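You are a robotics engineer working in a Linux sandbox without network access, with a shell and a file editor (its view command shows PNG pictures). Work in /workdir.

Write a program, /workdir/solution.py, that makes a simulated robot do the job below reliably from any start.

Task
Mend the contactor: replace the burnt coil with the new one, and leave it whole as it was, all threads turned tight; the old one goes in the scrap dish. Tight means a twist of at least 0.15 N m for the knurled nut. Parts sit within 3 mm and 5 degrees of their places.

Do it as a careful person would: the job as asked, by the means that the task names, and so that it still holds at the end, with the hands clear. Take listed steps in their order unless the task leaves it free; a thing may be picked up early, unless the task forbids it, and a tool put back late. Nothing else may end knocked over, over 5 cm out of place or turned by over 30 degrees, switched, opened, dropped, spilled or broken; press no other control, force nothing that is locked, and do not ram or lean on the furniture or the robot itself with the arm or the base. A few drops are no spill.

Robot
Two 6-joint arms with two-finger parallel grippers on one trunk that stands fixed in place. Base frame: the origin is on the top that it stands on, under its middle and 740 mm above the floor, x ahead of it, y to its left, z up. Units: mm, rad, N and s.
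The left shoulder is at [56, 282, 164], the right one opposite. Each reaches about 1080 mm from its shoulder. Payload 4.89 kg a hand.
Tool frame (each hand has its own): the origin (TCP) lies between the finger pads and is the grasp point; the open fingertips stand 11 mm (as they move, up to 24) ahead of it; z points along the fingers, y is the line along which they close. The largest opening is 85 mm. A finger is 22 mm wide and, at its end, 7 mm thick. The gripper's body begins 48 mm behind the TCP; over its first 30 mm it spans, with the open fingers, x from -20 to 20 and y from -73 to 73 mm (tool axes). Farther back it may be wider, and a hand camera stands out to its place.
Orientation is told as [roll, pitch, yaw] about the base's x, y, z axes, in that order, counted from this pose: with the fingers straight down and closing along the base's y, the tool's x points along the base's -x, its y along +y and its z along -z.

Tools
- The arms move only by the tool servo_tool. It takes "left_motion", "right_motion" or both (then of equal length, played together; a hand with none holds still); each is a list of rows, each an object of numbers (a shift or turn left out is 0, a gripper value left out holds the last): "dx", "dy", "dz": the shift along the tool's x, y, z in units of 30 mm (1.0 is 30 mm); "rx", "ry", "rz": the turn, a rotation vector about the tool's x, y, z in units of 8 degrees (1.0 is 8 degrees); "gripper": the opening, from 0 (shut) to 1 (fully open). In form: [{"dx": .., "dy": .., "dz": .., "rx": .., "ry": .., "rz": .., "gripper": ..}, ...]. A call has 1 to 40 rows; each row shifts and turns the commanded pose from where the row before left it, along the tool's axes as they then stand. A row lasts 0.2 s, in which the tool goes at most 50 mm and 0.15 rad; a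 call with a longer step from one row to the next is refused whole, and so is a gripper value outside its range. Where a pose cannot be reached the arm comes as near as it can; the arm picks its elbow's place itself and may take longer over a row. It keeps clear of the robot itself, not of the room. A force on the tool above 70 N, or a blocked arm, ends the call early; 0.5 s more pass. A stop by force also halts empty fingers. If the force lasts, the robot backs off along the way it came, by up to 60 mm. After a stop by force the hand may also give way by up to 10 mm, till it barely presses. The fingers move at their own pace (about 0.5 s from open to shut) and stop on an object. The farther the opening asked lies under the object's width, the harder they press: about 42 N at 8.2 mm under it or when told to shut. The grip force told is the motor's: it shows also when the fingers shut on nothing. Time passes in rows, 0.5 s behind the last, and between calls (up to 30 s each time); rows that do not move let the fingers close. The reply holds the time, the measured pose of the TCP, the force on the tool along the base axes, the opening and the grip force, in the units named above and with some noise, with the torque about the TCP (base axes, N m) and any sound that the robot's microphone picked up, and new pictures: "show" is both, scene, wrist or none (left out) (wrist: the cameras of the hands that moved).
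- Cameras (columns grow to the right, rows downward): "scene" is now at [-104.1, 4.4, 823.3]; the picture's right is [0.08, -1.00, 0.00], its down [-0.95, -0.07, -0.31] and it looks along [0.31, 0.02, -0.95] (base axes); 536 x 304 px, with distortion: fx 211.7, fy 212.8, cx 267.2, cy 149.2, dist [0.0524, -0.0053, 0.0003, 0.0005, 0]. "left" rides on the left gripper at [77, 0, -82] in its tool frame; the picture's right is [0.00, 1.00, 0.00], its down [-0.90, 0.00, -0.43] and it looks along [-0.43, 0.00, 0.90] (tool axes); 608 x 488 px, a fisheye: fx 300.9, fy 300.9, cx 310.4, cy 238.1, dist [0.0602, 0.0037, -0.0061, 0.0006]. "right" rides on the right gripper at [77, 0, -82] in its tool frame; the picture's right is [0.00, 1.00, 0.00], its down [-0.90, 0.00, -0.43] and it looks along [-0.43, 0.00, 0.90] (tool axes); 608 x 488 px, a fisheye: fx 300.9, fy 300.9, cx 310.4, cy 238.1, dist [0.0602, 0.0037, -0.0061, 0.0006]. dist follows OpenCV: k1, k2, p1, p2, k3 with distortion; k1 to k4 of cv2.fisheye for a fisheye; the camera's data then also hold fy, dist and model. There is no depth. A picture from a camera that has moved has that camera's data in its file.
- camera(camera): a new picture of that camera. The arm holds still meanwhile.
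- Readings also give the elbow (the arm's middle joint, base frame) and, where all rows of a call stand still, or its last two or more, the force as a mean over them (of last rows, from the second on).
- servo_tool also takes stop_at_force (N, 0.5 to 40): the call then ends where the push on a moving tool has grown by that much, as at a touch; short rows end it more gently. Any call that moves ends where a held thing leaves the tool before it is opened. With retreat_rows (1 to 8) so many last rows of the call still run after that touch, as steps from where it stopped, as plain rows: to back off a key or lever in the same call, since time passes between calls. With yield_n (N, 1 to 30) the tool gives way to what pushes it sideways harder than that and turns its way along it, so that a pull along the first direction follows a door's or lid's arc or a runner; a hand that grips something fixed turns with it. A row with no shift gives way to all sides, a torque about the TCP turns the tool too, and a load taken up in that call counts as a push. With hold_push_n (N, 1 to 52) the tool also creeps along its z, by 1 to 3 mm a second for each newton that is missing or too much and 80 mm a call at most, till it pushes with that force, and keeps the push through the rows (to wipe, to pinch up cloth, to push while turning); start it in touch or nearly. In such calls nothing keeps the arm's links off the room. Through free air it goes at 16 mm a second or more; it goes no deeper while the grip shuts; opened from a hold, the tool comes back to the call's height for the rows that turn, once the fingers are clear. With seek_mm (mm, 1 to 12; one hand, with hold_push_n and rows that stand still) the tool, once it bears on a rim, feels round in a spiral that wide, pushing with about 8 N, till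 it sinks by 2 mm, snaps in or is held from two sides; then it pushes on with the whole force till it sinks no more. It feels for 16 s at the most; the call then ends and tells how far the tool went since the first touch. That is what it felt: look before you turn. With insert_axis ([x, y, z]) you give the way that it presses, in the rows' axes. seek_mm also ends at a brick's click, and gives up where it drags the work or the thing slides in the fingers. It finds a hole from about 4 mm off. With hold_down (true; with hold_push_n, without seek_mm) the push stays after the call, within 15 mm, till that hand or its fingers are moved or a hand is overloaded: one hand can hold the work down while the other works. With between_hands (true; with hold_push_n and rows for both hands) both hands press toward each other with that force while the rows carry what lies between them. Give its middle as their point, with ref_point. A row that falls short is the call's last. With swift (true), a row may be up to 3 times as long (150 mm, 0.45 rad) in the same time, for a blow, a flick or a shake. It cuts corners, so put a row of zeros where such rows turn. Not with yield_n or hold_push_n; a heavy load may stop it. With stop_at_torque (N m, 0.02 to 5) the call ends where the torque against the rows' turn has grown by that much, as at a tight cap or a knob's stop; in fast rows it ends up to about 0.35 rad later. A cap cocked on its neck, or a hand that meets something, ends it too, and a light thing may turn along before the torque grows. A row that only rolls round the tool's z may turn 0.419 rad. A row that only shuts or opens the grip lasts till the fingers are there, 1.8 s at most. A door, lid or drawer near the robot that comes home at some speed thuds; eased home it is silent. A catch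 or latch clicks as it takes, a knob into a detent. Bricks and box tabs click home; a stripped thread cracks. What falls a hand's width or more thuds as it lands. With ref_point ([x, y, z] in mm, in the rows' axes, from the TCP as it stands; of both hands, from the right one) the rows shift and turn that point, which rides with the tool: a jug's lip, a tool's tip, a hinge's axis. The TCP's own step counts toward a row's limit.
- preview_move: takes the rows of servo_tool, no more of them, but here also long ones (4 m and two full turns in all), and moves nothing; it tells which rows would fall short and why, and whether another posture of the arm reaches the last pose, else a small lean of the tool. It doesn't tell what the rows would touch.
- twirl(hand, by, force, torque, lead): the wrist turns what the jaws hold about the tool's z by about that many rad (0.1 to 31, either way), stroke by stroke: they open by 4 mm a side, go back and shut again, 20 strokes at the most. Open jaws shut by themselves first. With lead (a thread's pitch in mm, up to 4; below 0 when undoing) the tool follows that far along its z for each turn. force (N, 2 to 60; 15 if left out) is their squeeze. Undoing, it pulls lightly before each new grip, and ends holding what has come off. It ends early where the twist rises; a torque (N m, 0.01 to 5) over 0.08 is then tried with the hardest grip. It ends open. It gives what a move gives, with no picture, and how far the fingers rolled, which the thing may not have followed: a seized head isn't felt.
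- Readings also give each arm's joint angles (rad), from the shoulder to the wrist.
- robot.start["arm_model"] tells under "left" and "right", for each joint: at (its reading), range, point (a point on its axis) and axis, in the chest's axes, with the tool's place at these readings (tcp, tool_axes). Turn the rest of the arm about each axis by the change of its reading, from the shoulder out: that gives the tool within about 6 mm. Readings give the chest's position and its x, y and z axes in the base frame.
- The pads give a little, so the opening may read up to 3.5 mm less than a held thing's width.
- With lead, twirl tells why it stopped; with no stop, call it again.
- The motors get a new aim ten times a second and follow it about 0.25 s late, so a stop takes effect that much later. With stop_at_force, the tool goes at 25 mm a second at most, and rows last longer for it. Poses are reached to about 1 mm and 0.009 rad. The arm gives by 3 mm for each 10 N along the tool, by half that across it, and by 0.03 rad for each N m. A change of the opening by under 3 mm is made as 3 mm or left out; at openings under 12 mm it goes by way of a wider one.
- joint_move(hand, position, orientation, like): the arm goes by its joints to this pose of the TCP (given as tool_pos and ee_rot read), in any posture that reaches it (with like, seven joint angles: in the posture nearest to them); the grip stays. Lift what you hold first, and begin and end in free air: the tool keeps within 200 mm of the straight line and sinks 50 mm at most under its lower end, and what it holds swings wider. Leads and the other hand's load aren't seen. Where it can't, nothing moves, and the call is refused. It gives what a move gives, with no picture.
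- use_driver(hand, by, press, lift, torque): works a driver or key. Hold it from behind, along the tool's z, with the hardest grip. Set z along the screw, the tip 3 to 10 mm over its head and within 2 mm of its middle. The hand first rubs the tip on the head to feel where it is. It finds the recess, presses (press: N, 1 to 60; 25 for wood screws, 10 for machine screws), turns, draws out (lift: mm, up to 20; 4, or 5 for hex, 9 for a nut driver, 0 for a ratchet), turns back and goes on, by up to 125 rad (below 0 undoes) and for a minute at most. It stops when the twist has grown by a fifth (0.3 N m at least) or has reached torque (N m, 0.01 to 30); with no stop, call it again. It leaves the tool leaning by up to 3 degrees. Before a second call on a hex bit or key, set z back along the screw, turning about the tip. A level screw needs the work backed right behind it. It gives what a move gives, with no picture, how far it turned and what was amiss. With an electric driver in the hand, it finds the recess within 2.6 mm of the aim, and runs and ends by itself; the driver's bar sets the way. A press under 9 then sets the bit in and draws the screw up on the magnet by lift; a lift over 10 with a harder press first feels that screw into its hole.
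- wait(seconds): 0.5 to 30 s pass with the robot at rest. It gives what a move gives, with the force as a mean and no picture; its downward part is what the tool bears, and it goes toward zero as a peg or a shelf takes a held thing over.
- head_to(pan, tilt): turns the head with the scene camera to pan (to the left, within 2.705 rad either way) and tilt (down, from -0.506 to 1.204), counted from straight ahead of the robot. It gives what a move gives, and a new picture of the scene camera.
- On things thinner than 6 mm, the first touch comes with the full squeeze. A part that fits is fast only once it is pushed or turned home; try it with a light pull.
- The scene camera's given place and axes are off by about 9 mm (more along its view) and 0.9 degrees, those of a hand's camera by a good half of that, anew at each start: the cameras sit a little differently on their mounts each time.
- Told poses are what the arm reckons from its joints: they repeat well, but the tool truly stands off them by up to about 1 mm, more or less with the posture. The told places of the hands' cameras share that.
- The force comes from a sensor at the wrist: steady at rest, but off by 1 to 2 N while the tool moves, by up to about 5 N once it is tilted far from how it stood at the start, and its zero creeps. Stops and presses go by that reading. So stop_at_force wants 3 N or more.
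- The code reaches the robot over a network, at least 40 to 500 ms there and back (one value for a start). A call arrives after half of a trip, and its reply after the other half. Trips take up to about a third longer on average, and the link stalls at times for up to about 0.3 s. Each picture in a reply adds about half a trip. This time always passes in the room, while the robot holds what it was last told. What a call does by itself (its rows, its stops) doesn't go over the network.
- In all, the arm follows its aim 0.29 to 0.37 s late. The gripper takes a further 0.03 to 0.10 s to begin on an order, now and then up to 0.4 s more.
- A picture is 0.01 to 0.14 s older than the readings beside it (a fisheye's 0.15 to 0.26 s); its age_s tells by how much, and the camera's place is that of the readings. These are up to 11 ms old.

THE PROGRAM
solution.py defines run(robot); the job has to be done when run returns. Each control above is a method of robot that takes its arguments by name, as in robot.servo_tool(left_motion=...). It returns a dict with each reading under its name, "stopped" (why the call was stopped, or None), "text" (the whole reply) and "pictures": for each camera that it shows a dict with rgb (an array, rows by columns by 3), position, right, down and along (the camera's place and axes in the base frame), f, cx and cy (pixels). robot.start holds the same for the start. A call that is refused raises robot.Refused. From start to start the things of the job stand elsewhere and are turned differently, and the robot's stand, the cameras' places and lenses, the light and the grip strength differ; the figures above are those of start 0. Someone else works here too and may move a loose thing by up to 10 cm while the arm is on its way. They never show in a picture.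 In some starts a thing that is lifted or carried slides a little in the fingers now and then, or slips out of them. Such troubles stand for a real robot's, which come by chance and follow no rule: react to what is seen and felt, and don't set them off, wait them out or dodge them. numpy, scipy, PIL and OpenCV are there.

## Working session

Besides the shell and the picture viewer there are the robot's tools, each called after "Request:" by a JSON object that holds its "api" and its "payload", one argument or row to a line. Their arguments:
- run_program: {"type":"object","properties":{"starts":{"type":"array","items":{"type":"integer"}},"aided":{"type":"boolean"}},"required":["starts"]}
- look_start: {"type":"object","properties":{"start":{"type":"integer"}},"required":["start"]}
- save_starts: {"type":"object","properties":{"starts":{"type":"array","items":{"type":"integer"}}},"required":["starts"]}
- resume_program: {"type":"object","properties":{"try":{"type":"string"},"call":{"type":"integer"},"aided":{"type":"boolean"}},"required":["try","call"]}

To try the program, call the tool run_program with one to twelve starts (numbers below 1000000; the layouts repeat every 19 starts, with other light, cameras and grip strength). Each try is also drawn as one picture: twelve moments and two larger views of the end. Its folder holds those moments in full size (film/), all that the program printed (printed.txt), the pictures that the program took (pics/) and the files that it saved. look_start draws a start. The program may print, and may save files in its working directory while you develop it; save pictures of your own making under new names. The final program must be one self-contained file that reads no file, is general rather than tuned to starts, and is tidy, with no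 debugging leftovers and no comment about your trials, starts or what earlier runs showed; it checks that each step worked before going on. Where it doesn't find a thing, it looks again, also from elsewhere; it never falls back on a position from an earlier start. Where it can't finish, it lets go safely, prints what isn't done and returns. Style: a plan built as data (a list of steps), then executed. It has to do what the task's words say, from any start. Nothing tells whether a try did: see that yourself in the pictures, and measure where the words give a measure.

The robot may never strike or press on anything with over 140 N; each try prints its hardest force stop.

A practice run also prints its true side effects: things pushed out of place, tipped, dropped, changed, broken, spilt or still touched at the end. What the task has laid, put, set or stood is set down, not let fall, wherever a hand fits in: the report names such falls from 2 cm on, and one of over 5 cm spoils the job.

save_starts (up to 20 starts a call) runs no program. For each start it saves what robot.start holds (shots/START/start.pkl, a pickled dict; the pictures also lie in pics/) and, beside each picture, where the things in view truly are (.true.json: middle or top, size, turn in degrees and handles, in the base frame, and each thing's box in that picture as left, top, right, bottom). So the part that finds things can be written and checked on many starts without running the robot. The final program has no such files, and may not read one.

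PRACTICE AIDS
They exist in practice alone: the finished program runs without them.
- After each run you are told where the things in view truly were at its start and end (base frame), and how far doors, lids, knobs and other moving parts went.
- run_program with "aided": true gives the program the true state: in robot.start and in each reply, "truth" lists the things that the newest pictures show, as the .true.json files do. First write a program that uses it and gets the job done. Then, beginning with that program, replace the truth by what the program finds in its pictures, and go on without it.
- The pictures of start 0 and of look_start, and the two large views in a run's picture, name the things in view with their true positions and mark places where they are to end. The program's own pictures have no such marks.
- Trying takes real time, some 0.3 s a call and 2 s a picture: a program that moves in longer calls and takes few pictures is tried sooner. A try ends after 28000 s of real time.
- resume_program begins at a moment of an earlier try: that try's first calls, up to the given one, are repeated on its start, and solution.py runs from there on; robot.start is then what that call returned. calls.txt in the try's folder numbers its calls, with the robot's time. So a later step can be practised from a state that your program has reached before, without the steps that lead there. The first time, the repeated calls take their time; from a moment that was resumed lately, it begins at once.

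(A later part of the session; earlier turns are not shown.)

```bash
cd /workdir && cat src/60_job.py
```

```text
# ---------------------------------------------------------------- the job

SURVEY_POSES = [(260, 150, 350, 0, 0.2), (260, -40, 350, 0, 0.2), (280, -220, 370, 0, 0.2), (330, 260, 380, 0, 0),
                (240, 40, 380, -1.6, 0), (240, 40, 380, 1.4, 0)]
CALIBRATION_POSES = [(0, -35, 150, 0, 0), (0, 35, 150, 0, 0), (0, 0, 135, 1.3, 0), (10, 0, 190, 0, 0.35),
                     (0, 0, 135, -1.3, 0), (0, 0, 135, -2.6, 0), (0, 0, 130, 0, 0)]
BENCH_MIDDLE = np.array([250.0, 0.0])
NUDGES = [(0, 0), (0, 0), (0.9, 0), (-0.9, 0), (0, 0.9), (0, -0.9), (1.7, 0), (-1.7, 0)]
THREAD_PITCH = 0.8
TIGHTENING_TORQUE = 0.25
ATTEMPTS = 10


class Job:
    def __init__(self, robot):
        self.robot = robot
        self.hand, self.idle, self.bench = Hand(robot, 'left'), Hand(robot, 'right'), Bench()
        self.planner = Planner(self.hand, self.idle, self.bench)
        self.mount = np.zeros(6)
        self.overviews = []

    # ---- moving and looking

    def travel(self, goal, width=None):
        hand = self.hand
        hand.follow(self.planner.way_to(goal, max(hand.width, width or 0)), width=width)

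    def venture(self, action, *arguments):
        """Does something that the job can do without; returns None if it fails."""
        try:
            return action(*arguments)
        except (Failure, self.robot.Refused):
            self.hand.reset()
            return None

    def look(self):
        hand = self.hand
        if hand.part:
            hand.part.place = hand.place @ hand.hold
        robot_solids = [solid.at(hand.place) for solid in gripper_solids(hand.width)]
        return View(self.robot.camera(camera=hand.side)['pictures'][hand.side], self.mount,
                    robot_solids + CAMERA_STAND + hand.shoulder() + self.idle.shoulder())

    def look_from(self, pose):
        self.travel(pose, FULL_OPEN)
        view = self.look()
        self.bench.mat.add(view)
        return view

    def spot_on_mat(self, thing, **options):
        """Looks over the bench, from more and more places, till a thing that stands upright is seen."""
        for count in range(max(len(self.overviews), 2), len(SURVEY_POSES) + 1):
            self.overviews += [self.look_from(pose) for pose in SURVEY_POSES[len(self.overviews):count]]
            best = self.bench.scan(thing, self.overviews, BENCH_MIDDLE, 350, **options)[0]
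            if best.colours * count > 0.4 and best.edges > 0.06:
                thing.place, thing.doubt = best.place, 0.0
                return
        self.overviews = []
        raise Failure(f'the {thing.name} is not to be seen')

    def examine(self, part, place, last):
        """Looks from three sides at the place where a part may lie; tells whether it is there."""
        part.place, part.doubt, poses, views = place, max(part.model.radius - 15, 20), [], []
        for _ in range(3):
            poses.append(self.planner.viewpoint(part, poses))
            views.append(self.look_from(poses[-1]))
        return self.bench.examine(part, views, last)

    def candidates(self, part, pose):
        """Looks round from a pose, or from above a part's last place; returns the places where it may lie."""
        view = self.look_from(self.planner.viewpoint(part, distance=300.0) if pose is None else pose)
        below = view.eye - view.place[:3, 2] * view.eye[2] / view.place[2, 2]
        places = np.array([sighting.place for sighting in self.bench.scan(part, [view], below, 260, np.eye(3))
                           if sighting.colours > 0 and sighting.score > 0.4]).reshape(-1, 4, 4)
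        return list(places[apart(places, NUT, 70, 2)])

    def find(self, part):
        """Searches for a part whose place is not known: round where it was last, then everywhere."""
        if not part.doubt:
            return
        last = part.model.laid(part.place, 0)
        for number, pose in enumerate([None, *SURVEY_POSES]):
            part.place, part.doubt = last, np.inf
            places = (self.venture(self.candidates, part, pose) or []) + [self.bench.seat(part)] * (number == 1)
            if any(self.venture(self.examine, part, place, last) for place in places):
                return
        part.place, part.doubt = last, np.inf
        raise Failure(f'the {part.name} is not to be seen')

    # ---- handling

    def rise(self, part):
        """Goes straight up till the fingertips are clear of a part."""
        hand = self.hand
        tips = hand.aim[2] + lowest(gripper_points(round(hand.width)), hand.aim[4])
        hand.follow([raised(hand.aim, max(part.points[:, 2].max() + 20 - tips, 5))], step=20)

    def ease_out(self, part):
        """Pushes a part gently out of a place where the fingers cannot get round it."""
        hand = self.hand
        start, end = self.planner.push_way(part)
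        self.travel(raised(start, 40), 0)
        self.travel(start)
        part.doubt = np.inf
        hand.play(hand.rows_to(end, 4), stop_at_force=6)
        hand.reset()
        hand.feel_to(hand.aim[2] + 50, force=25, step=10)

    def take(self, part, stand_up=True):
        """Takes a part where it is seen to lie, and returns the grasp."""
        hand, bench, planner = self.hand, self.bench, self.planner
        for _ in range(6):
            examined = bool(part.doubt)
            self.find(part)
            grasp, planned = self.venture(planner.grasp, part, part.place, stand_up), part.place
            if not grasp:
                self.ease_out(part)
                continue
            tips = grasp.pose[2] + lowest(gripper_points(round(grasp.opening)), grasp.pose[4])
            above = raised(grasp.pose, part.points[:, 2].max() + 18 - tips)
            self.travel(above, grasp.opening)
            if planner.visible(above, part) > 0.7:
                bench.locate(part, [self.look()])
            elif not examined:
                part.doubt = np.inf
            if not part.doubt and shift_between(part.model, planned, part.place) < 3:
                break
        else:
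            raise Failure(f'the {part.name} does not stay in sight')
        turned = 0 if part.model.round else yaw_of(part.place @ np.linalg.inv(planned))
        pose = grasp.pose + np.r_[(part.middle - carry(planned, part.model.middle))[:2], 0, turned, 0]
        hand.settle(raised(pose, above[2] - pose[2] - 10))
        planner.failed.append(grasp.pose)
        if hand.lower(pose[2], pose[2], step=8) > 3:
            raise Failure(f'the fingers met something at the {part.name}')
        hand.grip(0)
        if abs(hand.width - grasp.width + 0.5) > 3.5 if grasp.straight else hand.width < 10:
            raise Failure(f'the fingers did not close on the {part.name}')
        hand.part, part.doubt = part, 0.0 if grasp.straight else 8.0
        hand.hold = np.linalg.inv(hand.place) @ part.place if grasp.straight else grasp.hold
        hand.hold[1, 3] *= not grasp.straight
        self.lift()
        planner.failed.pop()
        return grasp

    def check_hold(self):
        """Checks that the part is still in the fingers, and how; returns how far it has slid."""
        hand = self.hand
        part, before = hand.part, hand.hold
        if hand.width < 8:
            raise Failure(f'the {part.name} has slipped out')
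        if part.doubt:
            return 0.0
        if not self.bench.measure_held(part, self.look(), hand.place[:3, :3]):
            part.doubt = 15.0
            return part.doubt
        hand.hold = np.linalg.inv(hand.place) @ part.place
        return shift_between(part.model, before, hand.hold)

    def height_for(self, floor, pitch):
        """The height of the TCP at which the held part stands on a floor."""
        return floor - lowest(carry(self.hand.hold, self.hand.part.model.hull), pitch)

    def lift(self):
        """Draws the held part straight up till it is clear of what it stood on or in."""
        hand, part = self.hand, self.hand.part
        part.place = hand.place @ hand.hold
        clear = Planner.HOVER if not self.bench.on_contactor(part) else 112 if part.doubt else part.entry + 10
        for _ in range(3):
            start, height = hand.aim[2], self.height_for(clear, hand.aim[4])
            if start > height - 2:
                return
            if hand.feel_to(height, force=25, step=10):
                hand.lower(start, start)
                self.release()
                raise Failure(f'the {part.name} is caught')
            self.check_hold()

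    def carry(self, goal_of, firmly=False):
        """Carries the held part to a pose that depends on how it is held, and watches it on the way."""
        hand = self.hand
        for _ in range(4):
            if firmly and not self.held_firmly():
                raise Failure(f'the {hand.part.name} has slid in the fingers')
            way = self.planner.way_to(goal_of(), hand.width)
            stops = [stop for start, end in pairwise([hand.aim, *way]) for stop in between(start, end, 160, 9)]
            for stop in stops:
                hand.follow([stop], step=25)
                if self.check_hold() > 2:
                    break
            else:
                return
        raise Failure(f'the {hand.part.name} keeps sliding in the fingers')

    def held_firmly(self):
        """Whether the held part is known to hang straight and deep enough to be fitted."""
        hand, part = self.hand, self.hand.part
        offset = np.linalg.inv(part.straight_hold) @ hand.hold
        return (not part.doubt and part.slides[0] < -offset[2, 3] < part.slides[1] and tilt_of(offset) < 0.06
                and (part.model.round or abs(wrap(yaw_of(offset), PI)) < 0.1))

    def release(self):
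        hand = self.hand
        part, hand.part = hand.part, None
        part.place = hand.place @ hand.hold
        hand.grip(hand.width + 12)
        self.rise(part)
        return part

    def hover(self, pose):
        """Carries the held part to just above the place where this pose sets it down."""
        part = self.hand.part
        self.carry(lambda: np.r_[pose[:2], self.height_for(Planner.HOVER + part.doubt, pose[4]), pose[3:]])

    def set_down(self, pose, floor=0.0):
        """Sets the held part down by touch, lets go of it and looks at how it lies."""
        hand, part, pitch = self.hand, self.hand.part, pose[4]
        self.hover(pose)
        expected = self.height_for(floor, pitch)
        tips_down = floor + 1.5 - lowest(gripper_points(round(hand.width)), pitch)
        early = hand.lower(expected, max(expected - 5 - 3 * part.doubt, tips_down), step=3)
        if early > 6 and not part.doubt and self.check_hold() < 4:
            self.bench.mat.block(pose[:2], 50)
            raise Failure(f'something lies where the {part.name} was to go')
        self.release()
        part.place = part.model.rested(part.place, floor)
        if part.doubt or not self.bench.locate(part, [self.look()]):
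            part.doubt = np.inf

    def put_aside(self, swing=0.0):
        """Sets the held part down on a free place, turned by a swing of the hand."""
        hand, part = self.hand, self.hand.part
        spot, part.spot = part.spot, None
        if spot is None or part.doubt:
            spot = self.planner.free_spot(part, hand.hold, hand.aim[4] + swing, hand.aim[:3])
        self.set_down(spot)

    def pose_for(self, place):
        """The pose of the tool that brings the held part to a place."""
        hand = self.hand
        yaw = yaw_of(place) - (0 if hand.part.model.round else yaw_of(frame([0, 0, 0], TOOL_DOWN) @ hand.hold))
        pose = hand.wound(np.r_[place[:3, 3], yaw, 0])
        pose[:3] -= tool_axes(pose) @ hand.hold[:3, 3]
        return pose

    def insert(self, part):
        """Lowers the held part into its seat by touch; where it lands on a rim, it aims anew."""
        hand, bench = self.hand, self.bench
        seat = bench.seat(part)
        sunk = Bench.THREAD * part.model.round
        for nudge in NUDGES:
            def goal(foot):
                return self.pose_for(seat @ frame([*nudge, foot - part.seat[2]]))
            self.carry(lambda: goal(part.entry + 9), firmly=True)
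            hand.settle(goal(part.entry + 3))
            expected = goal(part.seat[2] + sunk)[2]
            if hand.lower(expected, expected - 4, force=5, step=3) < 2.5:
                break
            self.check_hold()
            if not part.doubt and part.place[2, 3] < part.seat[2] + sunk + 2:
                break
            self.lift()
        else:
            raise Failure(f'the {part.name} does not go in')
        self.release()
        part.place = seat @ frame(sunk * UP)
        bench.locate(part, [self.look()])

    def straddle(self, nut, end):
        """Brings the open fingers round a nut on its stud; returns the yaws between which they can turn."""
        hand = self.hand
        stroke = self.planner.stroke_range(np.r_[nut.place[:3, 3] + nut.grip * UP, 0, 0])
        self.travel(np.r_[nut.place[:3, 3] + (nut.grip + 28) * UP, stroke[end], 0], 38)
        if not self.bench.locate(nut, [self.look()]) or not self.bench.seated(nut):
            raise Failure(f'the {nut.name} is not on its stud')
        pose = np.r_[nut.place[:3, 3] + nut.grip * UP, stroke[end], 0]
        hand.settle(raised(pose, 16))
        if hand.lower(pose[2], pose[2], step=8) > 3:
            raise Failure(f'the fingers met something at the {nut.name}')
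        return stroke

    def spin(self, rise, low, high):
        """Turns a nut by strokes so that it rises or sinks by so much; ends gripping it."""
        hand, total = self.hand, rise / THREAD_PITCH * 2 * PI
        count = int(np.ceil(abs(total) / (high - low)))
        limit = {'stop_at_torque': TIGHTENING_TORQUE} if rise < 0 else {}
        for _ in range(count):
            begin = (low + high - total / count) / 2
            rows = [{'gripper': 34 / FULL_OPEN}, *hand.rows_to(np.r_[hand.aim[:3], begin, 0]), {}, {'gripper': 0.0},
                    *hand.rows_to(raised(hand.aim, rise / count)),
                    *hand.rows_to(np.r_[hand.aim[:3], begin + total / count, 0]), {}]
            if hand.play(rows, **limit) or hand.width < 18:
                raise Failure('the nut does not turn freely in the fingers')

    def recover(self, part):
        """Gets the hand empty and clear after something has gone wrong."""
        hand = self.hand
        hand.reset()
        if hand.part:
            hand.part.mishap = True
        if hand.part and hand.width > 8:
            self.check_hold()
            self.lift()
            self.put_aside()
            return
        if hand.part:
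            hand.part.place, hand.part = hand.place @ hand.hold, None
        if 8 < hand.width and hand.reading('finger_force') > 10:
            hand.grip(hand.width + 12)
        if part:
            part.doubt = np.inf
        if hand.aim[2] < 220:
            hand.feel_to(hand.aim[2] + 30, force=25, step=10)

    # ---- the steps

    def clear_view(self, _):
        """Raises both hands and takes the idle one out of the way."""
        idle = self.idle
        for hand in (idle, self.hand):
            hand.follow([np.r_[hand.aim[:2], 390, 0, 0]])
        idle.follow([np.r_[idle.hub[:2] + [350, -330 * idle.inward], 390, 0, 0]])
        self.hand.follow([SURVEY_POSES[0]])
        self.hand.reset()

    def calibrate(self, _):
        """Finds the contactor, and measures it and the camera's mount together from several sides."""
        bench, base = self.bench, self.bench.base
        self.mount[:] = 0
        built_in = [part for name, part in bench.parts.items() if name != 'new coil']
        for thing in (base, *built_in):
            thing.doubt = np.inf
        self.spot_on_mat(bench.leaflet, turns=np.arange(-3, 4) * 0.12)
        self.spot_on_mat(base, model=WHOLE)
        poses = CALIBRATION_POSES + np.r_[base.place[:2, 3], 0, 0, 0]
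        views = [view for pose in poses if (view := self.venture(self.look_from, pose))]
        for reaches in ((24, 16, 10, 6, 3), (3, 2, 2)):
            place, found = fit_edges(views, WHOLE, base.place, [10, 10, 0, 0, 0, 0.1], [], None, reaches, self.mount)
            base.place = mark_in_front(views, WHOLE, place, [])
        if len(views) < 4 or found < base.crisp:
            raise Failure('the contactor is not seen clearly')
        for part in built_in:
            part.place, part.doubt = bench.seat(part), 0.0

    def survey(self, _):
        """Finds the other things, and keeps places free for the parts that come off."""
        bench = self.bench
        self.spot_on_mat(bench.leaflet, turns=np.arange(-3, 4) * 0.12)
        self.spot_on_mat(bench.dish)
        self.spot_on_mat(bench.parts['new coil'])
        for part in (bench.parts[name] for name in ('cover', 'armature', 'near nut', 'far nut')):
            part.spot = None
            part.spot = self.planner.free_spot(part, part.straight_hold, 0.0, part.middle)

    def unscrew(self, nut):
        hand, bench = self.hand, self.bench
        self.find(nut)
        if bench.seated(nut):
            stroke = self.straddle(nut, 0)
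            left = max(nut.seat[2] + Bench.THREAD - nut.place[2, 3], 0)
            for rise in (left + 0.3, 0.5, 0.7, 1.5):
                self.spin(rise, *stroke)
                gripping = hand.aim
                if not hand.feel_to(gripping[2] + 5, step=1.5):
                    break
                hand.follow([gripping])
            else:
                raise Failure(f'the {nut.name} does not come off')
            hand.part, hand.hold = nut, nut.straight_hold
            self.lift()
            self.put_aside()
        self.remove(nut)

    def remove(self, part):
        for _ in range(4):
            self.find(part)
            if not self.bench.on_contactor(part):
                part.mishap = False
                return
            self.put_aside(self.take(part).swing)
        raise Failure(f'the {part.name} is still on the contactor')

    def scrap(self, part):
        bench, dish = self.bench, self.bench.dish
        if dish.doubt:
            self.overviews = []
            self.spot_on_mat(dish)
        self.find(part)
        if bench.in_dish(part) and not part.mishap:
            return
        part.mishap = False
        self.take(part, stand_up=False)
        self.hover(self.planner.dish_spot())
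        if not bench.relocate(dish, [self.look()]):
            raise Failure('the dish is not where it was')
        self.set_down(self.planner.dish_spot(), Bench.DISH_FLOOR)
        self.find(part)
        if not bench.in_dish(part):
            raise Failure(f'the {part.name} is not in the dish')

    def check_scrap(self, part):
        view = self.look_from(self.planner.viewpoint(part))
        self.bench.relocate(self.bench.dish, [view])
        self.bench.locate(part, [view])
        self.scrap(part)

    def fit(self, part):
        """Puts a part in its seat; after a mishap it first makes sure of the part beneath."""
        if part.mishap:
            self.remove(part)
            if part.covers:
                self.bench.parts[part.covers].doubt = np.inf
                self.fit(self.bench.parts[part.covers])
        for _ in range(10):
            self.find(part)
            if self.bench.seated(part):
                return
            grasp = self.take(part)
            if self.held_firmly():
                self.insert(part)
            else:
                self.put_aside(grasp.swing)
        raise Failure(f'the {part.name} is not in its seat')

    def screw_on(self, nut):
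        hand, bench = self.hand, self.bench
        self.find(nut)
        loose = not bench.seated(nut)
        self.fit(nut)
        low, high = self.straddle(nut, 1)
        if loose:
            self.spin(-np.clip(nut.place[2, 3] - nut.seat[2] - 0.9, 0, Bench.THREAD - 0.9), low, high)
        hand.grip(34)
        hand.follow([np.r_[hand.aim[:3], min(high, (low + high) / 2 + 1.6), 0]])
        for _ in range(6):
            hand.reply = self.robot.twirl(hand=hand.side, by=12.0, force=15, torque=TIGHTENING_TORQUE, lead=THREAD_PITCH)
            if hand.reply['stopped']:
                break
        tight = 'torque asked for' in (hand.reply['stopped'] or '')
        hand.reset()
        self.rise(nut)
        if not bench.locate(nut, [self.look()]) or not tight:
            raise Failure(f'the {nut.name} is not tight')
        if nut.place[2, 3] > nut.seat[2] + 1.5:
            self.unscrew(nut)
            raise Failure(f'the {nut.name} jams before it is down')

    def withdraw(self, _):
        """Takes the hand up and away from the work."""
        self.travel(raised(self.hand.aim, max(250 - self.hand.aim[2], 0)))

    # ---- running the plan

    def do(self, step):
        """Does a step; whenever it goes wrong, it gets the hand clear and begins the step anew."""
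        part = self.bench.parts.get(step.part)
        for attempt in range(ATTEMPTS):
            try:
                if attempt:
                    self.recover(part)
                return step.action(self, part)
            except (Failure, self.robot.Refused) as failure:
                trouble = failure
        raise Failure(str(trouble))

    def let_go(self, _):
        """Lowers what the hand still holds till it touches, wherever that is, and opens the fingers."""
        hand = self.hand
        if hand.part:
            hand.reset()
            hand.feel_to(self.height_for(0, hand.aim[4]))
            self.release()

    def give_up(self):
        """Sets down what the hand holds and takes the hand away."""
        for action in (self.recover, self.let_go, self.withdraw):
            self.venture(action, None)


@dataclass
class Step:
    action: callable
    part: str
    words: str


PLAN = [
    Step(Job.clear_view, None, 'raise the hands'),
    Step(Job.calibrate, None, 'find the contactor'),
    Step(Job.survey, None, 'find the dish and the new coil'),
    Step(Job.unscrew, 'near nut', 'take the near nut off'),
    Step(Job.unscrew, 'far nut', 'take the far nut off'),
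    Step(Job.remove, 'cover', 'take the cover off'),
    Step(Job.remove, 'armature', 'take the armature out'),
    Step(Job.scrap, 'burnt coil', 'put the burnt coil in the dish'),
    Step(Job.fit, 'new coil', 'put the new coil in'),
    Step(Job.fit, 'armature', 'put the armature back'),
    Step(Job.fit, 'cover', 'put the cover back'),
    Step(Job.screw_on, 'near nut', 'screw the near nut tight'),
    Step(Job.screw_on, 'far nut', 'screw the far nut tight'),
    Step(Job.check_scrap, 'burnt coil', 'check that the burnt coil lies in the dish'),
    Step(Job.withdraw, None, 'take the hand away'),
]


def run(robot):
    job = Job(robot)
    for number, step in enumerate(PLAN):
        try:
            job.do(step)
        except Failure as failure:
            job.give_up()
            print(f'Stopped: {failure}. Not done: {"; ".join(left.words for left in PLAN[number:])}.')
            return
    print('The contactor is mended.')
```

```bash
cd /workdir && cat tmp/tight.py tmp/resume.py; cat build.sh; cat src/30_arm.py
```

```text
def probe(self, nut):
    b, hand = self.bench, self.hand
    for p in b.parts.values():
        if p.name != 'burnt coil': p.place, p.doubt = b.seat(p), 0.0
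    b.parts['burnt coil'].doubt = np.inf
    low, high = self.straddle(nut, 1)
    def read(tag):
        ts = [t for t in self.robot.camera(camera='left')['truth'] if t['name'] == 'knurled nut' and np.linalg.norm(t['centre'] - nut.middle) < 8]
        r = hand.reply
        log('READ', nut.name, tag, [t['yaw'] for t in ts], r.get('fingers rolled'), r.get('strokes'), r['stopped'], [r[k] for k in r if 'sound' in k])
    read('begin')
    for by, tq in SEQ[nut.name]:
        hand.reset(); hand.grip(34); hand.follow([np.r_[hand.aim[:3], (low + high) / 2, 0]])
        hand.reply = self.robot.twirl(hand='left', by=by, force=15 if by > 0 else 60, lead=0.8 * np.sign(by), **({'torque': tq} if tq else {})); read(f'{by} {tq}')
    hand.reset(); hand.grip(40); self.rise(nut)
SEQ = {'near nut': [(3, t) for t in (0.25, 0.25, 0.3, 0.35, 0.4, 0.5, 0.6, 0.8, 1.0)],
       'far nut': [(-2.5, None)] + [(5, t) for t in (0.05, 0.08, 0.1, 0.15, 0.15, 0.2, 0.25, 0.25, 0.3, 0.35, 0.4, 0.5)]}
PLAN = [Step(probe, 'near nut', 'a'), Step(probe, 'far nut', 'b')]

import zlib, base64
ST = pickle.loads(zlib.decompress(base64.b64decode(b'eJztm3l0FFUWhxMMYRERwczIZoIKBAc8sghogtUg41MHEZVVidJpqulISGLTCQlrIhrF6UiEhgF0JI44iiAcUZCloQpxnQmLyhFQxhBHEQRNcEAJi5lKV1V3NemllveqquP9Dn/Uqbfc3/36vUY5SXHCklmt4nzM8aS6E12OrJwp0z0Nz61suTkuq82V6/RkeFK5P4iqqa+/dseW+xEzMmFCaZeqy1CcALLk3VZ2ofPo/rRvnm/4yDviggcl88auPzzwmkN3+eb53/ofGhZwXEBDOrK+N2HmBRbU8g807X9X6nG3nm5zWvNSJmdNd4jZmarLF977wcKliDpx/jX7F2knJZmcSf3W7f3mM18thh8+EVjgn8eO+mhs271TE8Nl56M0Q94LcRqyt8imrfZs2hWQXrf19rSyQ4ha1XLwggE7EiTBi73nlm6Y+xQfnB9uLi74UjJv4i/9DswZ/XNk6RcR9d3uq7JPjnCrC94yh7Y6U3LyJcnLaz+8bsV2xHwQb128qcNISaKCijP9vHc+wB8XfvheccEOybzHrnhn9dBO8ZGT/4bSqzUpt18avP78xhc7FiNm0qI/uZMKLqL0HvEXvvtqTgmyTLJ3ONjuqfZ8cN9w/nvigidR+pXdCuJeX5iN2IyLK8ruu3Gnb5730T+mJCedOYa8Y1bdkLynx0BJ8LKyh9/d+XlvdcGb23ILaOn1PDdgy+GRiLEN3fDpoL4nkHdQzcUPd5a04K7n7c02jF69m4/tG+73oLhgLNp2NC/9+sTMp7l5m9faHlrThY+dnWUf3GL3QJS2L/m9DQe7vxw4Kd4L+5N/7jjiK5UnxeqcZnXlO2lJ8u+PXFE3AVHTXy3fRBUlIW/XEb3OjiuYz53d3e2qFttp/oz7hgs/FBc8hLxtLj/9WHvPGu6LpfLYhLaj/uCblz50TLNRX2e8jtKpW1bt6Z/SRUx+Dnmri349Xn1tvcovlsx8Z44rxZable3/Yqm5uNM9sORbRP3t1/ur9n/jlH4pPjLOlbOX4bPzw/bAgsC8sVvW//OVER0jn/J6ZOnhexHuNoTKbhkQsJ5DzwhOfmT0puzxvU9zX4lPfjulMlmayEbvem1Ym6+Fr0Rh2L/AP4/tW+Y438x9c9T7eVJIpMZ6vrv5tNz8HN/1RFTd4D0bPzlHc1OvPv/qsNl1iG0/d+dnw5M+QlRex+59F2VsRZRjkOPd27s9gZiC716/7QfPm7Q7MTPXOVlyVYQ6qNjfyZO1gYTU0YqX7PPSKgMP7HM1y8q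7/Y+/z8z7t7a0vlG4l/sol3e9ZsXEXYidt2f/0v984uGHxc0Dmh6RtM/UbL5+ceurKhDF/rD9lZ2dChFrb9vSOyRuGD/8w77qhy96tyGquqDnkgGdVyF2Rs/nD2ZOTQqW52+BfTpFkvzZUz9WF81Pa1B/zyz2L19ww0Nm9xp6PkmoXbF93abHjyBmV8GLXZjLudX2NhMPlj9WwK+uYbc/U3HqS8QwwgNbum3jW3Uze/KrtxR1sCX+dTS3zYHxaR/f1AuxxY9es91b6eWHX6PW/nn4aC+3za/uqiGnn+BWb6y/pdMN/KVkNhwfeqtt3t3c8PGX2h04ykktLc2ejdpWC31X9KydcLgaMdVsp4q0Y0sRm9+9avP3kzrx0Q6v7P4B8+MhxJwUHthnlr2fX1trD/7EGP8n9qz33727jk/lN190Zv3bJxYlc8l/Wzbv76VLEFvSJ7Hr6cQ+/HDj1UU37xvf+dVF/PDx5Q2sQMx/+/tAbMEoifO3/2HdOm3mIG7z77/ec+rocsQ+cWiH7f2pc33D/iPmPxdsSbFwyt0JdidNe4ZZOsbHAQAAAAAAAAAAAAAAAAAAAAAAAAAAAAAAAAAAAAAAAEAk4jmIbi4gfQ68lLcBsXwKCdWC4pYCO8ncMWjz8FUV1cdA41pBCWS6kpFYnKzUVfiqYV4EFcSpqnGXwRLktBYn66oq8BO0ufIV0mokXYWorChjdFlqpcmGnKuQ/WgISWpzhQnkJTLKVPR0GLbXUh4rxAPjKqCyvAlVRUiMt4Si0uY1FS4zgSqy6ppdlWGyYlGVMa4Im9LRFWlZxE01GVc6mCLVgn6VwlaLHVkhe9CnSmza0qGQvqII2iJdxgBRJNoI0wrxArqBtxOyrnSXEwqy7RDd3BDItUNsYwMh1hKpfY2EVE+EtjUYc7rSWYJczOhKZwUKINBYU1VFwBX+HU2DyVzp3r8iMPfWlFXhvjPmcEVKO9butG2GqUGs2hvvjKk/M6jCuVe4zbW3iG0jHL1o3yvy/kaDsRMcYiJXMBh8bWBSE7mIoWBsApudyGWMA2ducCU/NLiSH7iJq5LTH869YtoVxp93JqIqhlxh3KoJuML487tNXhW4UgK2mE1fVdgece3TlFSF/NdDvV2FXI69URw0jqgqqyZVoXOYkksjqomqVZV0CzxdEcIcrrCjzy8uqVhiPlemPaPmc6XDwVWJeV2ZT5bpXJlXlfb/ZiCWiNT+6lHvivBPuJPZXBsmlUVma42Yz5W6/1vTAzO6MisK1fyuZak5RuBKviv/OoMyG4VaV761BuQ1Ei2uDExnQBZwhSWNjvnCbw2uQiVQmI5QlsiYxVXo7cFVuAAK0pHJEgWjXUUuAa4i1ZeZjkgWpVl1dhWlSsy6IhEwSpnYdYU/YrQysewKd8ZodWLaFd6QUQvFtiucKaMXinFXGHOqqG2oKwMPlgZVJnclzDagcqy6MqCweVwZl05GQXAlr3DkObjTYIkMruRHNspVlEm40+CIbJSraJNwp8EQmWQ6favhwDhXpvs6ioqRrjD+YpEuGOsqTH1CtbRitKtQAUiV0orhrkJEIFdKGyZw1SgEyVJakO2KbAcxYMo0rhr90poZMYuryD8DYg7M48r8gCr5gCv5gCv5gCv5gCv5gCv5gCv5gCv5gCv5gCv5gCv5mMVVLHwW5nAVG6fZ5K5MJdEU4ZSrMkShKVLgc0U0cNN1ZeBP12GvrCKDwbLAFYGcuAuryWCwrCbtCnNocEUgJ96y6jIYLKuJu8Ia25CiajOowYicGGuqjaAKI4JirKk2gjoMCIqvpOoIKtE/KLaK6iOoRP+g2Cqqj6AW3YPiKqghgmr0DoqpnpYI6tE5KJ5yWhJoQOekeMppSaAFfZNiqaYpgSZ0TYqjmLYEmtAzKY5a2hJoRMekGEppTKAV/ZJqr6Q1gWZ0S4pBisYEmtEtKQYp2gJgQK+oOLRoCoADnaJi8aIlAA70iopFjJYAWNAnKiY16gNgQo+o2OSoDYAJX03CUXH6UVMfM0Sz4paktD52CGbFr0lZffyQy0rAk6L6OLi0HqmsJEQpqY+DRvUIZSViSn9XWmQpqkMAzDbCh/f3oL4vJeVIgNNIxPD+JtQ3pqRcTLsKe7Dkd6aoXKyqingJ5bemqFxMu4r396C2M2XlYtpVeFkye1NaL0ZdRT5Y+F0Fbaw5vN7ER/irME6WLX3zAgAAAAAAAAAAAAAAAAAAAAAAAAAAAAAAAAAAAAAAAAAAAAAAAADwu2TJjkT+weNOyLFOoz2OAe7LrM5pnjmeVHdCNm13+Z6aWV2eDE8qovb3tpeP+7QQUbvWOTLenZqOqB53WaofX1mMqF8GVHZvkVKKqLOrDzsnDvkJUXUp5X2OXNGZW9Xjjefesd1Nu5s7rTl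T6IatGnZjW3gXnG6dWogswgPd8JY593TWyd7f0oiqv9N77MG0dr63YmD/g+8t9XLVlsEvPBCHLIlH288vH3aI3+HnnDveKNq2Dlk6XNlp5Y6CT+jw1diWucOf7/VMObIIDzSXMi83K8clprSMFCpbZlpCRLD07e8DWZxtKjl2KxvOOMm/tRQuFuYJVfjhubuEt3nnxeGzkuHZI+0NIEvmETGjdLgkWViUUbecYwWyuDb5FnBNJlgLs6aLPTayi5haqebPD7QekvfKAUT9lH2do9X+JcFNNF4d/CFFXs2Iw0zIYf+iwLwbB35zossdffjh/qtvvHlMPyuihLeIEpPT7sTp2VmTaV+XC3ho92UuW54njJ0pa30fBu1u5crNzX7UWkj7DYk+JAWFh0tiiPOCUjLisPg24JfO525F1hSH76I5Mn2zN9e91Zf+fDliPH1nVo486w6Ipc65krv1mdGPe+gzzjtvxnrulnU5k7O2tDm36qVlh78a9C/aMdnc98sx7dKbxYa+WQ9MEoYfX8N/UoqG7xEuHlsk3qGZ5ZLhWS8Iw7N7CHeoKIH/9PmbZeXPBOsSogUPl9wnrHYdEs6O82Ph83QUhL1UVNCl2nzmvYUTU39BVM3BN9esHPOCsksVeTUjDjOhh8W3/m0Ym/Q0T55ZjdZdPQtRozLv/ezU6guS4+qYJ7lNjhLexv2irIOCLNs+frpjfqP7M7Y2sWzz1o8QIxThK4pv/fdHLB01UH5+/k3/B7y0HEc=')))
_init2 = Job.__init__
def init2(self, robot):
    robot.start.setdefault('arm_model', ST['arm'])
    _init2(self, robot); b = self.bench
    for t in (b.base, b.dish, b.leaflet, *b.parts.values()):
        p, t.doubt = ST['things'][t.name]; t.place = None if p is None else np.array(p)
    b.parts[ST['name']].doubt = np.inf; b.parts[ST['name']].mishap = True
    self.mount[:] = ST['mount']; b.mat.border = np.array(ST['border']); b.mat.free = np.frombuffer(ST['free'], bool).reshape(240, 300).copy()
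    self.hand.reset()
Job.__init__ = init2
PLAN = PLAN[[s.words for s in PLAN].index('take the hand away'):]
#!/bin/bash
# usage: build.sh [dev files...]
cd /workdir; cat src/00_head.py src/15_colours.py src/20_models.py src/25_vision.py src/30_arm.py src/40_bench.py src/50_planner.py src/60_job.py "$@" > solution.py; python -c "import ast;ast.parse(open('solution.py').read())"; wc -l solution.py

# ---------------------------------------------------------------- the arm

def rod_distance(points, start, end):
    """For each pose, how far its points are from the line between its start and end."""
    points, along = points - start[:, None], (end - start)[:, None]
    share = np.clip((points * along).sum(-1) / (along ** 2).sum(-1), 0, 1)
    return np.linalg.norm(points - share[..., None] * along, axis=-1)


def rows_between(start, end, shift, swing):
    """The rows of servo_tool that lead straight from one pose to another."""
    rows = []
    for before, after in pairwise([start, *between(start, end, shift, swing)]):
        axes = tool_axes(before)
        change = np.r_[axes.T @ (after - before)[:3] / 30,
                       Rotation.from_matrix(axes.T @ tool_axes(after)).as_rotvec() / np.radians(8)]
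        rows.append({key: float(value) for key, value in zip(('dx', 'dy', 'dz', 'rx', 'ry', 'rz'), change)
                     if abs(value) > 1e-9})
    return rows


class Hand:
    """One arm with its gripper: keeps track of the commanded pose and moves in straight lines."""

    def __init__(self, robot, side):
        self.robot, self.side = robot, side
        self.inward = -1 if side == 'left' else 1
        model = robot.start['arm_model'][side]
        joints = np.array(model['point'])
        self.hub = np.r_[joints[0, :2], robot.start['chest position'][2]]
        self.length = np.sqrt(np.linalg.norm(joints[5] - model['tcp']) ** 2 - 100 ** 2)
        self.offset = abs((joints[5] - joints[0]) @ model['axis'][1])
        self.part = self.hold = None
        self.reply = robot.start
        self.aim = self.pose

    def reading(self, name):
        return np.array(self.reply[f'{self.side}_{name}'], float)

    @property
    def width(self):
        return float(self.reading('width'))

    @property
    def place(self):
        axes = Rotation.from_euler('xyz', self.reading('ee_rot')).as_matrix() @ TOOL_DOWN
        return frame(self.reading('tool_pos'), axes)

    @property
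    def pose(self):
        angles, (_, pitch, yaw) = self.reading('joint angles'), self.reading('ee_rot')
        wound = self.inward * (angles[0] - angles[6])
        return np.r_[self.reading('tool_pos'), wound + wrap(yaw - wound), pitch]

    def posture(self, poses):
        """The arm at these poses: its joints' places, its heading, and its slack to the limits."""
        poses = np.atleast_2d(poses)
        along = tool_axes(poses)[:, :, 2]
        wrist = poses[:, :3] - self.length * along
        out = (wrist - self.hub)[:, :2]
        radius = np.maximum(np.hypot(*out.T), self.offset + 1)
        heading = np.arctan2(out[:, 1], out[:, 0]) - self.inward * np.arcsin(self.offset / radius)
        ahead = np.c_[np.cos(heading), np.sin(heading), 0 * heading]
        across = self.inward * np.cross(UP, ahead)
        bend = wrist - 100 * self.inward * unit(np.cross(along, across))
        reach = np.c_[((bend - self.hub) * ahead).sum(1), bend[:, 2] - self.hub[2]]
        span = np.hypot(*reach.T)
        lift = np.arctan2(reach[:, 1], reach[:, 0]) + np.arccos(
            np.clip((425 ** 2 + span ** 2 - 392 ** 2) / (2 * 425 * span), -1, 1))
        elbow = self.hub + 425 * (np.cos(lift)[:, None] * ahead + np.sin(lift)[:, None] * UP)
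        slack = np.minimum.reduce([(span - 152) * 3, 790 - span, (2.9 - lift) * 200,
                                   (WRIST_TURN - np.abs(poses[:, 3] - heading)) * 1000 + 30])
        return dict(across=across, elbow=elbow, bend=bend, wrist=wrist, heading=heading, slack=slack)

    def shoulder(self):
        """The arm's foot, shoulder and upper arm as they stand."""
        arm = self.posture(self.aim)
        across, elbow = arm['across'][0], arm['elbow'][0]
        return [drum('any', self.hub[:2], 78, (0, 230)),
                bar(self.hub, self.hub + 150 * across, (64, 64), UP, round=True, beyond=60),
                bar(self.hub + 138 * across, elbow + 138 * across, (58, 58), across, round=True, beyond=60)]

    def clearance(self, poses, width, obstacles, load=()):
        """For each pose, the least gap between the arm (with a load) and itself or an obstacle."""
        poses = np.atleast_2d(poses)
        arm = self.posture(poses)
        across, elbow, bend, wrist = (arm[name] for name in ('across', 'elbow', 'bend', 'wrist'))
        skin = np.vstack([gripper_points(round(width)), np.reshape(load, (-1, 3))])
        skin = poses[:, None, :3] + skin @ tool_axes(poses).transpose(0, 2, 1)
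        end, hub = bend - self.offset * across, self.hub + 0 * across
        forearm = np.stack([end + share * (elbow - end) for share in (0, 0.2, 0.4, 0.6)]
                           + [end - 15 * across, bend - 65 * across, bend, (bend + wrist) / 2, wrist], 1)
        own = np.minimum.reduce([rod_distance(skin[:, ::3], hub * [1, 1, 0], hub) - 84,
                                 rod_distance(skin[:, ::3], hub, hub + 160 * across) - 72,
                                 rod_distance(skin[:, ::3], hub + 138 * across, elbow + 138 * across) - 60])
        return np.minimum.reduce([arm['slack'], own.min(1), gaps(obstacles, skin).min(1),
                                  gaps(obstacles, forearm, 80.0).min(1) - 48])

    def wound(self, pose):
        """The same pose with its yaw brought into the wrist's range."""
        pose = np.array(pose, float)
        heading = self.posture(pose)['heading'][0]
        pose[3] = heading + wrap(pose[3] - heading)
        return pose

    def reaches(self, stops, leading=0):
        """Asks the robot whether the arm can pass through these poses; so many leading ones do not count."""
        legs = [rows_between(start, end, 200, 0.8) for start, end in pairwise([self.aim, *stops])]
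        try:
            text = self.robot.preview_move(**{f'{self.side}_motion': sum(legs, [])})['text']
        except self.robot.Refused:
            return False
        short = re.findall(r'\d+', ''.join(re.findall(r'fall short: ([^(]*)', text)))
        return all(int(row) <= sum(map(len, legs[:leading])) for row in short)

    def rows_to(self, pose, step=45.0):
        """Rows that lead straight from the commanded pose to this one, which they make the commanded one."""
        start, self.aim = self.aim, np.asarray(pose, float)
        rolls = np.allclose(np.delete(self.aim - start, 3), 0) and abs(start[4]) < 1e-9
        return rows_between(start, self.aim, step, 0.41 if rolls and not self.part else 0.14)

    def play(self, rows, **options):
        """Runs the rows; returns why they were stopped, or None."""
        for first in range(0, len(rows), 40):
            self.reply = self.robot.servo_tool(**{f'{self.side}_motion': rows[first:first + 40]}, **options)
            stopped = self.reply['stopped']
            if stopped and 'left the tool' in stopped:
                raise Failure(stopped)
            if stopped:
                return stopped
        return None

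    def follow(self, poses, step=45.0, width=None):
        """Moves through free air along these poses and checks that the tool has arrived."""
        rows = [row for pose in poses for row in self.rows_to(pose, step) + [{}]]
        if width is not None:
            rows[0]['gripper'] = float(width / FULL_OPEN)
        stopped = self.play(rows + [{}])
        miss = self.pose - self.aim
        if stopped or np.linalg.norm(miss[:3]) > 5 or np.abs(miss[3:]).max() > 0.06:
            raise Failure(f'the arm did not get to {np.round(self.aim, 1)} ({stopped})')

    def reset(self):
        """Makes the commanded pose known again after a call that changed it by itself."""
        self.aim = self.pose
        self.aim[4] *= abs(self.aim[4]) > 0.05
        try:
            self.reply = self.robot.joint_move(hand=self.side, position=self.aim[:3].tolist(),
                                               orientation=[0, float(self.aim[4]), float(wrap(self.aim[3]))],
                                               like=self.reading('joint angles').tolist())
        except self.robot.Refused:
            pass

    def settle(self, pose):
        """Comes to a pose exactly, in short steps from above that each take out the last one's error."""
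        for height, trust in ((4.0, 0.0), (2.0, 0.6), (0.0, 0.3)):
            goal = raised(pose, height)
            self.follow([goal], step=20)
            self.aim = goal + trust * (self.pose - goal) * [1, 1, 1, 0, 0]

    def feel_to(self, height, force=4.0, step=4.0):
        """Moves straight up or down to a height and stops at a touch; tells whether there was one."""
        if not self.play(self.rows_to(raised(self.aim, height - self.aim[2]), step), stop_at_force=force):
            return False
        self.aim = raised(self.aim, self.pose[2] - height)
        return True

    def lower(self, expected, lowest, force=4.0, step=4.0):
        """Goes down till it touches something; a touch well above the expected height is felt for twice."""
        last = np.inf
        while self.feel_to(lowest, force, step) and expected + 3 < self.pose[2] < last - 2:
            last = self.pose[2]
        return self.pose[2] - expected

    def grip(self, width):
        self.play([{'gripper': float(min(width / FULL_OPEN, 1))}])
```

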